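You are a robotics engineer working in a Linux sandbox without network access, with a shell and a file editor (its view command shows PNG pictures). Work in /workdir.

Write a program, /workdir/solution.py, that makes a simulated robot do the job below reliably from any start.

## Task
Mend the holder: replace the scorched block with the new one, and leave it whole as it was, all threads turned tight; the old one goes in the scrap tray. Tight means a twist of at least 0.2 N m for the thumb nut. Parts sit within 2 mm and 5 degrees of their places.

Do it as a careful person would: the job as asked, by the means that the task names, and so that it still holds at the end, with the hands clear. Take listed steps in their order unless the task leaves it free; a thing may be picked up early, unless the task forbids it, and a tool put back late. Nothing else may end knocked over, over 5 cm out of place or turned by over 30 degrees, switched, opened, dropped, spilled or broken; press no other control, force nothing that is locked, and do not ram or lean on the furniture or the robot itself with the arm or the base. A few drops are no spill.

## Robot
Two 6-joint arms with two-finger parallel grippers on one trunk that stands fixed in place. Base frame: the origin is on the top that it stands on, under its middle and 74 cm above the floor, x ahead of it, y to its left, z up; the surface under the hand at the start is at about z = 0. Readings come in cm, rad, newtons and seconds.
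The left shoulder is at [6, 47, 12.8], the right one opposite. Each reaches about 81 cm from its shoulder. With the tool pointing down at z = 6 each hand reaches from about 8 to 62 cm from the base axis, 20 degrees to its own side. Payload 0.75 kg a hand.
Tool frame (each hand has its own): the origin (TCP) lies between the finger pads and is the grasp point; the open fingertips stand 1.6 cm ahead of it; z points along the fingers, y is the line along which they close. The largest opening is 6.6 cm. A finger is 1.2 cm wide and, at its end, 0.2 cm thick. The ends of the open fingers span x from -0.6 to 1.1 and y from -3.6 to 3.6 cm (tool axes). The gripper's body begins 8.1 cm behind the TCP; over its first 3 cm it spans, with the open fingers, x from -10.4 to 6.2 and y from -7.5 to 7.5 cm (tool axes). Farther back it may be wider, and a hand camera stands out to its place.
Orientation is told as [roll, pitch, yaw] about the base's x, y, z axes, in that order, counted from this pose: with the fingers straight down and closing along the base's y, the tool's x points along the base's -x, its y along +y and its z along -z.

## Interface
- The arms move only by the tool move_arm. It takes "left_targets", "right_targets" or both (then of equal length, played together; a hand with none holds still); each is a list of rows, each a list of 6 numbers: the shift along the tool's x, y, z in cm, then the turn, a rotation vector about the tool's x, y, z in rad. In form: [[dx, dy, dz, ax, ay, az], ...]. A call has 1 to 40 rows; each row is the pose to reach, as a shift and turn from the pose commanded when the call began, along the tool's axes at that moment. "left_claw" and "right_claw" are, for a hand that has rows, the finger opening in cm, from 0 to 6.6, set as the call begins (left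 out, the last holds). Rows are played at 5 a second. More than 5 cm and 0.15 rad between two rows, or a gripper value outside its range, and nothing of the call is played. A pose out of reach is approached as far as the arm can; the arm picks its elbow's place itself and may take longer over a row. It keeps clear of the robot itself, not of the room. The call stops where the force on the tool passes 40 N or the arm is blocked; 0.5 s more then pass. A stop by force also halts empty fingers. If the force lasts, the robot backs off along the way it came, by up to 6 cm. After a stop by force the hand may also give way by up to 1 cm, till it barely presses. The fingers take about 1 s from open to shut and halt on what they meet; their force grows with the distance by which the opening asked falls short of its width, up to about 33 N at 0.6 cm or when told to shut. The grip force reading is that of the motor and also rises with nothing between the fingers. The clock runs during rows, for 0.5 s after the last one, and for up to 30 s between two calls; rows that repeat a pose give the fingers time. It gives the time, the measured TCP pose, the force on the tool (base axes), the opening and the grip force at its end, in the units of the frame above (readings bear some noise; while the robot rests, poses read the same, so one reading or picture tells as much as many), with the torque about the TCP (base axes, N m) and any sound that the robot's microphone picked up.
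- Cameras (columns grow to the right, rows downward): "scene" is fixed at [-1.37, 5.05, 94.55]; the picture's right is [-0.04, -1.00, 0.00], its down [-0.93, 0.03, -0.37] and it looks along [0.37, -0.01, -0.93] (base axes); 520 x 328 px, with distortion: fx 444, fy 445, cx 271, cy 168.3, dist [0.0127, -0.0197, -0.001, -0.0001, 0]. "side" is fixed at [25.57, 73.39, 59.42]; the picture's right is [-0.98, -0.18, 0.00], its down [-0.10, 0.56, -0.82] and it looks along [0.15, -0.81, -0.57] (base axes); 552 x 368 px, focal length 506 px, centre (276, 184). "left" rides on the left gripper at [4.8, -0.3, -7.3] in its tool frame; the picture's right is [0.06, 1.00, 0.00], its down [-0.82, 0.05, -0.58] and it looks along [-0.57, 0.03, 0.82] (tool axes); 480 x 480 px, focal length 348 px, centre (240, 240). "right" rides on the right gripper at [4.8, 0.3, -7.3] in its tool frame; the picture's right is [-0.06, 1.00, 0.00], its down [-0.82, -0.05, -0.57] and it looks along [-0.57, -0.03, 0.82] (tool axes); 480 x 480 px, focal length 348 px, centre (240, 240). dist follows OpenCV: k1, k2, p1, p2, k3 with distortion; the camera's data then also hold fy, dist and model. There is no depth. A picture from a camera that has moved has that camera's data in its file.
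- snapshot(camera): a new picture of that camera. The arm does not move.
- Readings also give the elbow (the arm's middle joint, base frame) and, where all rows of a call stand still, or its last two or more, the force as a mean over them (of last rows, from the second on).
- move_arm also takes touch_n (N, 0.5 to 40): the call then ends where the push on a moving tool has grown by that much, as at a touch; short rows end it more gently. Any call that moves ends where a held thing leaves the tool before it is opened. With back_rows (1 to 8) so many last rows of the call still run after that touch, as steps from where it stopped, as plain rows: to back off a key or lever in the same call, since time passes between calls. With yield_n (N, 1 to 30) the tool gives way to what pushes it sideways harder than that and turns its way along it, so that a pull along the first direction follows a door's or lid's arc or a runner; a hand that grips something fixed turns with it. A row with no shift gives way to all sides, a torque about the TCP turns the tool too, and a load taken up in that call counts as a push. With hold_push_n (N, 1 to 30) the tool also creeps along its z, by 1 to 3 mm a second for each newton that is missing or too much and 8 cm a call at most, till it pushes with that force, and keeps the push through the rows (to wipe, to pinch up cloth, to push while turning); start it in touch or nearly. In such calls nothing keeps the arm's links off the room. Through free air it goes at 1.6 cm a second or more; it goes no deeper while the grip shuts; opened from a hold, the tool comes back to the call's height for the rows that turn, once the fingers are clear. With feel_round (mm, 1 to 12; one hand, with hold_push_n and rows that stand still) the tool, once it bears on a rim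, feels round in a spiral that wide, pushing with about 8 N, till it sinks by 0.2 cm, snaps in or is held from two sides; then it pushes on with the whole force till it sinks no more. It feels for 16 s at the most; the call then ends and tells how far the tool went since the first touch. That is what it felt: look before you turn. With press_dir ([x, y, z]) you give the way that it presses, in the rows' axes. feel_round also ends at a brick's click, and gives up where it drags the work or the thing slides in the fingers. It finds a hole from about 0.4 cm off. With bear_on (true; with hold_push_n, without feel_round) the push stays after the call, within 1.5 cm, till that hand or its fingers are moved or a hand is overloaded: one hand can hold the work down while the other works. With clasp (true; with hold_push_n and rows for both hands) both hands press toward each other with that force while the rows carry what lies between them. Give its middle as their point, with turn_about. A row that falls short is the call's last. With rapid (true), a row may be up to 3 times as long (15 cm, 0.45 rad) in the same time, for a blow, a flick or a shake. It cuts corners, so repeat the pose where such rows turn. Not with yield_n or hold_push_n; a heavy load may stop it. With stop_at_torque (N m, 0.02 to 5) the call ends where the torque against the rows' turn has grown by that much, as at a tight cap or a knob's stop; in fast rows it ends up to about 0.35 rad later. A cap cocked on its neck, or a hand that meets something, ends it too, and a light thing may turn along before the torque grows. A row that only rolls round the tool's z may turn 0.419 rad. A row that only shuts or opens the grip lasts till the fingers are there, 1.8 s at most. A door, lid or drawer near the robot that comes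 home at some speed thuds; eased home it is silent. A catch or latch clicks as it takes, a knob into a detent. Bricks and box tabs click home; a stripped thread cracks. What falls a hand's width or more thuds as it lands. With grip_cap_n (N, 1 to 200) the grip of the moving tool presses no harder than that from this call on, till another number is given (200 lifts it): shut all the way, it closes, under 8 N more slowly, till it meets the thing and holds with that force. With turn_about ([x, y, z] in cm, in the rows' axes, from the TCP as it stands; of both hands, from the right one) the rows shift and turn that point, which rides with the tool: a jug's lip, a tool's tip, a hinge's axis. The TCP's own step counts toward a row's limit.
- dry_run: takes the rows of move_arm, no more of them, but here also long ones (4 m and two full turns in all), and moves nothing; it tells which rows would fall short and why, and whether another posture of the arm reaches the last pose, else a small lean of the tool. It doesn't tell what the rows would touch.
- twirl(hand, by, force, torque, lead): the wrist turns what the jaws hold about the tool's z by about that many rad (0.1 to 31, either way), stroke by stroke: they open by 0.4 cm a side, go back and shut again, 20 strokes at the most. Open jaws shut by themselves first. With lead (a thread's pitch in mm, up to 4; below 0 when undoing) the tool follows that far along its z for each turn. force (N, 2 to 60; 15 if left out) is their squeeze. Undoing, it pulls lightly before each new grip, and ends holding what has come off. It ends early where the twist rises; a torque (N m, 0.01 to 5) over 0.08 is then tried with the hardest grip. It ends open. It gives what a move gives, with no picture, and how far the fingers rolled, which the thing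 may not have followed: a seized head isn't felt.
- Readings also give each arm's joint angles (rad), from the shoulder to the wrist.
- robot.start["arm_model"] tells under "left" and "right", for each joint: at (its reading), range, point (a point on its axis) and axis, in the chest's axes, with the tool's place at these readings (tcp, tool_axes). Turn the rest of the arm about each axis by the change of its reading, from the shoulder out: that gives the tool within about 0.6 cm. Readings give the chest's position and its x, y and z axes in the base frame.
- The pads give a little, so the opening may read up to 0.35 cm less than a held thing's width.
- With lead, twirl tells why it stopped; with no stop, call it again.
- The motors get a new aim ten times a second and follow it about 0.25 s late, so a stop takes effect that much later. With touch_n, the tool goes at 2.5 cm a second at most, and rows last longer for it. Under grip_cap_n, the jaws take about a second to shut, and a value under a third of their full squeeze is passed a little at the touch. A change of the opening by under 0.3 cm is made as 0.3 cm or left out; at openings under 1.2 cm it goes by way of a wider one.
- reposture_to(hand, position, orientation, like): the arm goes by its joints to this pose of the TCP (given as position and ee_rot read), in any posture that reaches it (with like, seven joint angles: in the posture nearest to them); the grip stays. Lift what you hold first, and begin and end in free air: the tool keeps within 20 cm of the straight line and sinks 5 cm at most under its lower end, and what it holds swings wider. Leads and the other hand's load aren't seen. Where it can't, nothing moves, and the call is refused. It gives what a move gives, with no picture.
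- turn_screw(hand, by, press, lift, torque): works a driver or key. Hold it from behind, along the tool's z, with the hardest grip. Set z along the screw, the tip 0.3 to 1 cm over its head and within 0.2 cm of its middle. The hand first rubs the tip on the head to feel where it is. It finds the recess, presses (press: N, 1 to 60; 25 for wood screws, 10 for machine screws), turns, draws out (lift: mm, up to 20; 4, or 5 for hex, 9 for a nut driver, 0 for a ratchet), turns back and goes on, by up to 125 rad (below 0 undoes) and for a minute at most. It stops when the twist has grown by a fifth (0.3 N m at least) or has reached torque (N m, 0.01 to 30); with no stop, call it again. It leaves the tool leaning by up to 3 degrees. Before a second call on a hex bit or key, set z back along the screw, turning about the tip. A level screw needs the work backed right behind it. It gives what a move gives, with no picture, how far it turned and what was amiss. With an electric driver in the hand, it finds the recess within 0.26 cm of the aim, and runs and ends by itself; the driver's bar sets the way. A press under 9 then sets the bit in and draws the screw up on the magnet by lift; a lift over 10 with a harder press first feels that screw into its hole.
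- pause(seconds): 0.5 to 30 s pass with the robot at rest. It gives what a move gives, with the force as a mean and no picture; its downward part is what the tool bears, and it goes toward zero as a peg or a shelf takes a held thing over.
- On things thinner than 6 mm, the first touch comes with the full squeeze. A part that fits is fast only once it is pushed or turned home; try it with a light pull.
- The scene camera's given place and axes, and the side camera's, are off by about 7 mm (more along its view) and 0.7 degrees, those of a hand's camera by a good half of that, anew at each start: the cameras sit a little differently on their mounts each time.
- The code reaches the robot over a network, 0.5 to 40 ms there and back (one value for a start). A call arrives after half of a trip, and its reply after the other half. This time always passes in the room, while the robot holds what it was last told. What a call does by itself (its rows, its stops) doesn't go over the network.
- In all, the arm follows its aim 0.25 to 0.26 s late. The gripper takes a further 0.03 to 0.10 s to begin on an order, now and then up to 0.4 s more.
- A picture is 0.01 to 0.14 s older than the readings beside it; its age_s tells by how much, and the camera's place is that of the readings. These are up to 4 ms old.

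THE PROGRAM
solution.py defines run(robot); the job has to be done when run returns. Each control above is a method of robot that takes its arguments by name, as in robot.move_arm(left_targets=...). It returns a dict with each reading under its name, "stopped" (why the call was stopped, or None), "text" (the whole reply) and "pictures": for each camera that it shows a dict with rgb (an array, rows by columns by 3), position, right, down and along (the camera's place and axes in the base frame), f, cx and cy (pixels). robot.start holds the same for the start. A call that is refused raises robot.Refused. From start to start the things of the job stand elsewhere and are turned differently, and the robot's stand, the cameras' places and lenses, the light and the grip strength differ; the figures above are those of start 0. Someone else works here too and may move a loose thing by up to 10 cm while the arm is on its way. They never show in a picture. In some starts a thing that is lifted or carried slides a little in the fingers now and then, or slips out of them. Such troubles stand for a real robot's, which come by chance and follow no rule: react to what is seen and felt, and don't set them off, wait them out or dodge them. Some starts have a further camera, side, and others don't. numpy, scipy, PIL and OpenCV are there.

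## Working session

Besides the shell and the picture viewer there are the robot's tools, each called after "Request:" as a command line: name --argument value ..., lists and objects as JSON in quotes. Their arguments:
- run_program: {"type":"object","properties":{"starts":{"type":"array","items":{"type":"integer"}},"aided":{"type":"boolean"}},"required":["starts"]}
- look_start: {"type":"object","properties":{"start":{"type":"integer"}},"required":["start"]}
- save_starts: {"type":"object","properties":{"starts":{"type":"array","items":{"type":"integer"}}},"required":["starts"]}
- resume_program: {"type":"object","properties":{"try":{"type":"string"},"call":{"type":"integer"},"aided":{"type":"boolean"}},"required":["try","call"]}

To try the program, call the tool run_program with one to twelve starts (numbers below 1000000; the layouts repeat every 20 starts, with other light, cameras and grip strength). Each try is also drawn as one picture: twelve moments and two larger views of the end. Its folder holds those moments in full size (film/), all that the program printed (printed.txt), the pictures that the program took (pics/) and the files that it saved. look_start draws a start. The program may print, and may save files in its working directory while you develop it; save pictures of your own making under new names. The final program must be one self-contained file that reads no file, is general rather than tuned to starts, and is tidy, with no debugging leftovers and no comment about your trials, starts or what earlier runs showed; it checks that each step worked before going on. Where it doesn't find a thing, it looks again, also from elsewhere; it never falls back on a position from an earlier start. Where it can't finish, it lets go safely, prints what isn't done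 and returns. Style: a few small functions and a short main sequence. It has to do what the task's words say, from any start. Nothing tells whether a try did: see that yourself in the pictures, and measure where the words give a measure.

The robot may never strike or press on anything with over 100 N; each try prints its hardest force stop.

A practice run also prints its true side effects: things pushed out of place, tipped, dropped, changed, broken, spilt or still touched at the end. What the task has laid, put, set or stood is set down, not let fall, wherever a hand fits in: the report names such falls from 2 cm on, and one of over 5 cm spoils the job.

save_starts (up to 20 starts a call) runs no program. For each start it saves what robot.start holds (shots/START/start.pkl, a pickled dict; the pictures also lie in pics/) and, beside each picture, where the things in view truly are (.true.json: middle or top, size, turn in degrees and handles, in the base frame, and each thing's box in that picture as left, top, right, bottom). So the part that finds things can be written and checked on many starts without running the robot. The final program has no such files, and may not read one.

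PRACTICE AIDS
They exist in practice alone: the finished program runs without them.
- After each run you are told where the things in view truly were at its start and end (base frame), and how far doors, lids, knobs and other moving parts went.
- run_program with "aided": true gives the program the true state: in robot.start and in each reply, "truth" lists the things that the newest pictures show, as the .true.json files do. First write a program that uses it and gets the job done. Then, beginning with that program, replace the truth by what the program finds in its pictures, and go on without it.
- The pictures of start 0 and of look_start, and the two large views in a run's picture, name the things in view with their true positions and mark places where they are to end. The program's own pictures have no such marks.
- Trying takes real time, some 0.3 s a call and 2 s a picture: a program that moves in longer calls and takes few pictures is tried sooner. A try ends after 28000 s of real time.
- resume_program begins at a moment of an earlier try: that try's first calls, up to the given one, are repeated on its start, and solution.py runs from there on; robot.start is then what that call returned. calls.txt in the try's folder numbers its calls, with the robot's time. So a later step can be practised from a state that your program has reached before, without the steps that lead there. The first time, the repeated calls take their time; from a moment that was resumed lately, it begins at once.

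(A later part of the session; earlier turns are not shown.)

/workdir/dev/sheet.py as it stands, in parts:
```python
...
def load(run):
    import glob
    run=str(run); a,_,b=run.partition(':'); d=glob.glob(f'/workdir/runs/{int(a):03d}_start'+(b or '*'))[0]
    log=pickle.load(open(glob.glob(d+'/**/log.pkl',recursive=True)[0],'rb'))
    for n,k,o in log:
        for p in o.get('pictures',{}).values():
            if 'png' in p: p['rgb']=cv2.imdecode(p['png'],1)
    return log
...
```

```bash
cd /workdir && cmp solution.py final_v10.py && echo same && grep -nE "say\(|truth|open\(|pickle|TODO|start [0-9]|#" solution.py | cut -c1-140; python3 - <<'E'
import cv2,numpy as np,glob,json
ims=[]
for d in sorted(glob.glob('runs/05[01]_start*')):
    f=sorted(glob.glob(d+'/pics/*_scene.png'))[-1]; im=cv2.imread(f)
    c=json.load(open(f[:-3]+'json')); s=int(d.split('start')[1])
    hsv=cv2.cvtColor(im,cv2.COLOR_BGR2HSV)
    p=np.array([28,0,3])-c['position']; R=np.array([c['right'],c['down'],c['along']]); q=R@p
    u,v=int(q[0]/q[2]*c['f']+c['cx']),int(q[1]/q[2]*c['f']+c['cy'])
    im=cv2.copyMakeBorder(im,200,200,200,200,cv2.BORDER_CONSTANT)[v+200-95:v+200+95,u+200-140:u+200+160].copy()
    cv2.putText(im,str(s),(4,16),0,0.6,(0,255,255),2); ims.append(im)
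cv2.imwrite('view/a.png',np.vstack([np.hstack(ims[k:k+5]) for k in range(0,20,5)]))
E
```

```text
same
22:# ---------------------------------------------------------------- poses
88:# ---------------------------------------------------------------- what the parts look like
178:# A thing's frame lies under its middle, with y along its length.
191:# ---------------------------------------------------------------- fitting shapes to hand pictures
351:# ---------------------------------------------------------------- the table from above
468:# ---------------------------------------------------------------- one arm
473:    # Expected size of the errors: camera mount (shift, turn), joint zeros, shift of the whole arm.
475:    FRICTION = np.array([3.6, 9.7, 5.8, 0.3, 0.3, 3.6]) / 1000  # rad by which a joint trails its command
476:    STIFFNESS = np.array([200, 340, 205, 55, 55, 12])  # N m per rad
544:    # -- seeing
583:    # -- moving
704:# ---------------------------------------------------------------- the bench and what is on it
850:    # -- what is where
1004:    # -- getting about
1151:# ---------------------------------------------------------------- handling a part
1356:# ---------------------------------------------------------------- turning a nut
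1410:# ---------------------------------------------------------------- steps of the job
```

View /workdir/view/a.png

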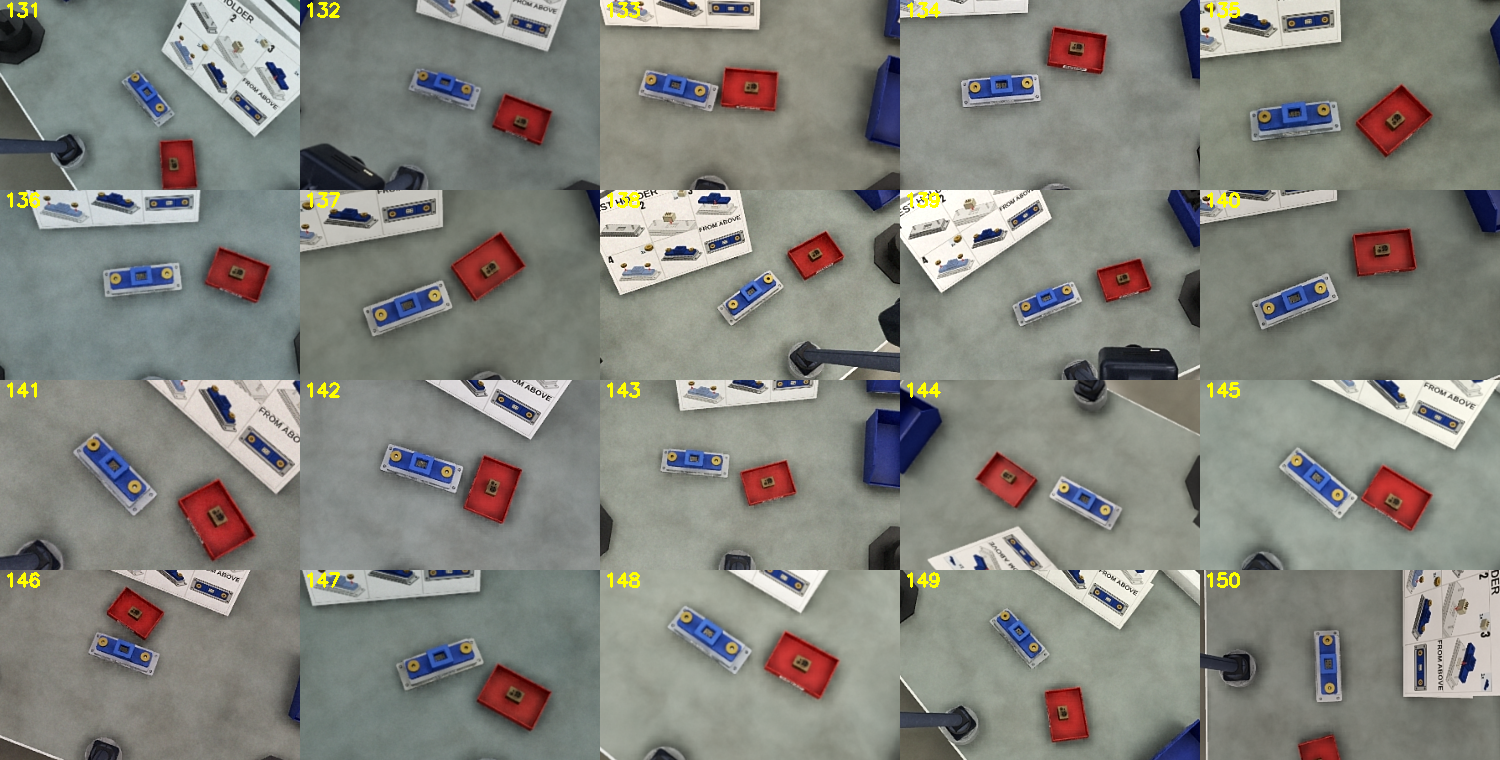

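View /workdir/runs/051_start148/film.png

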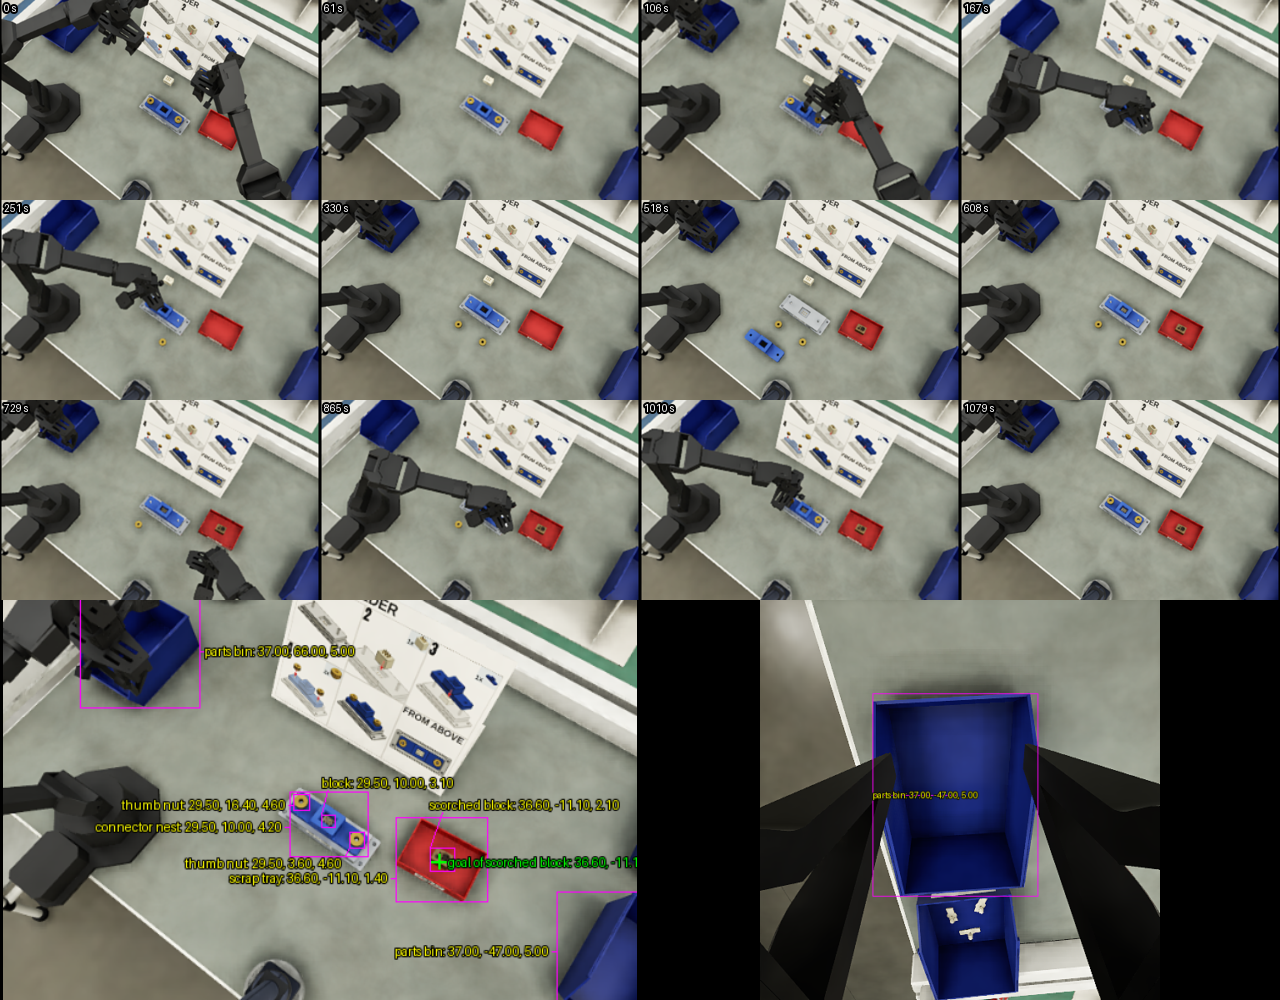

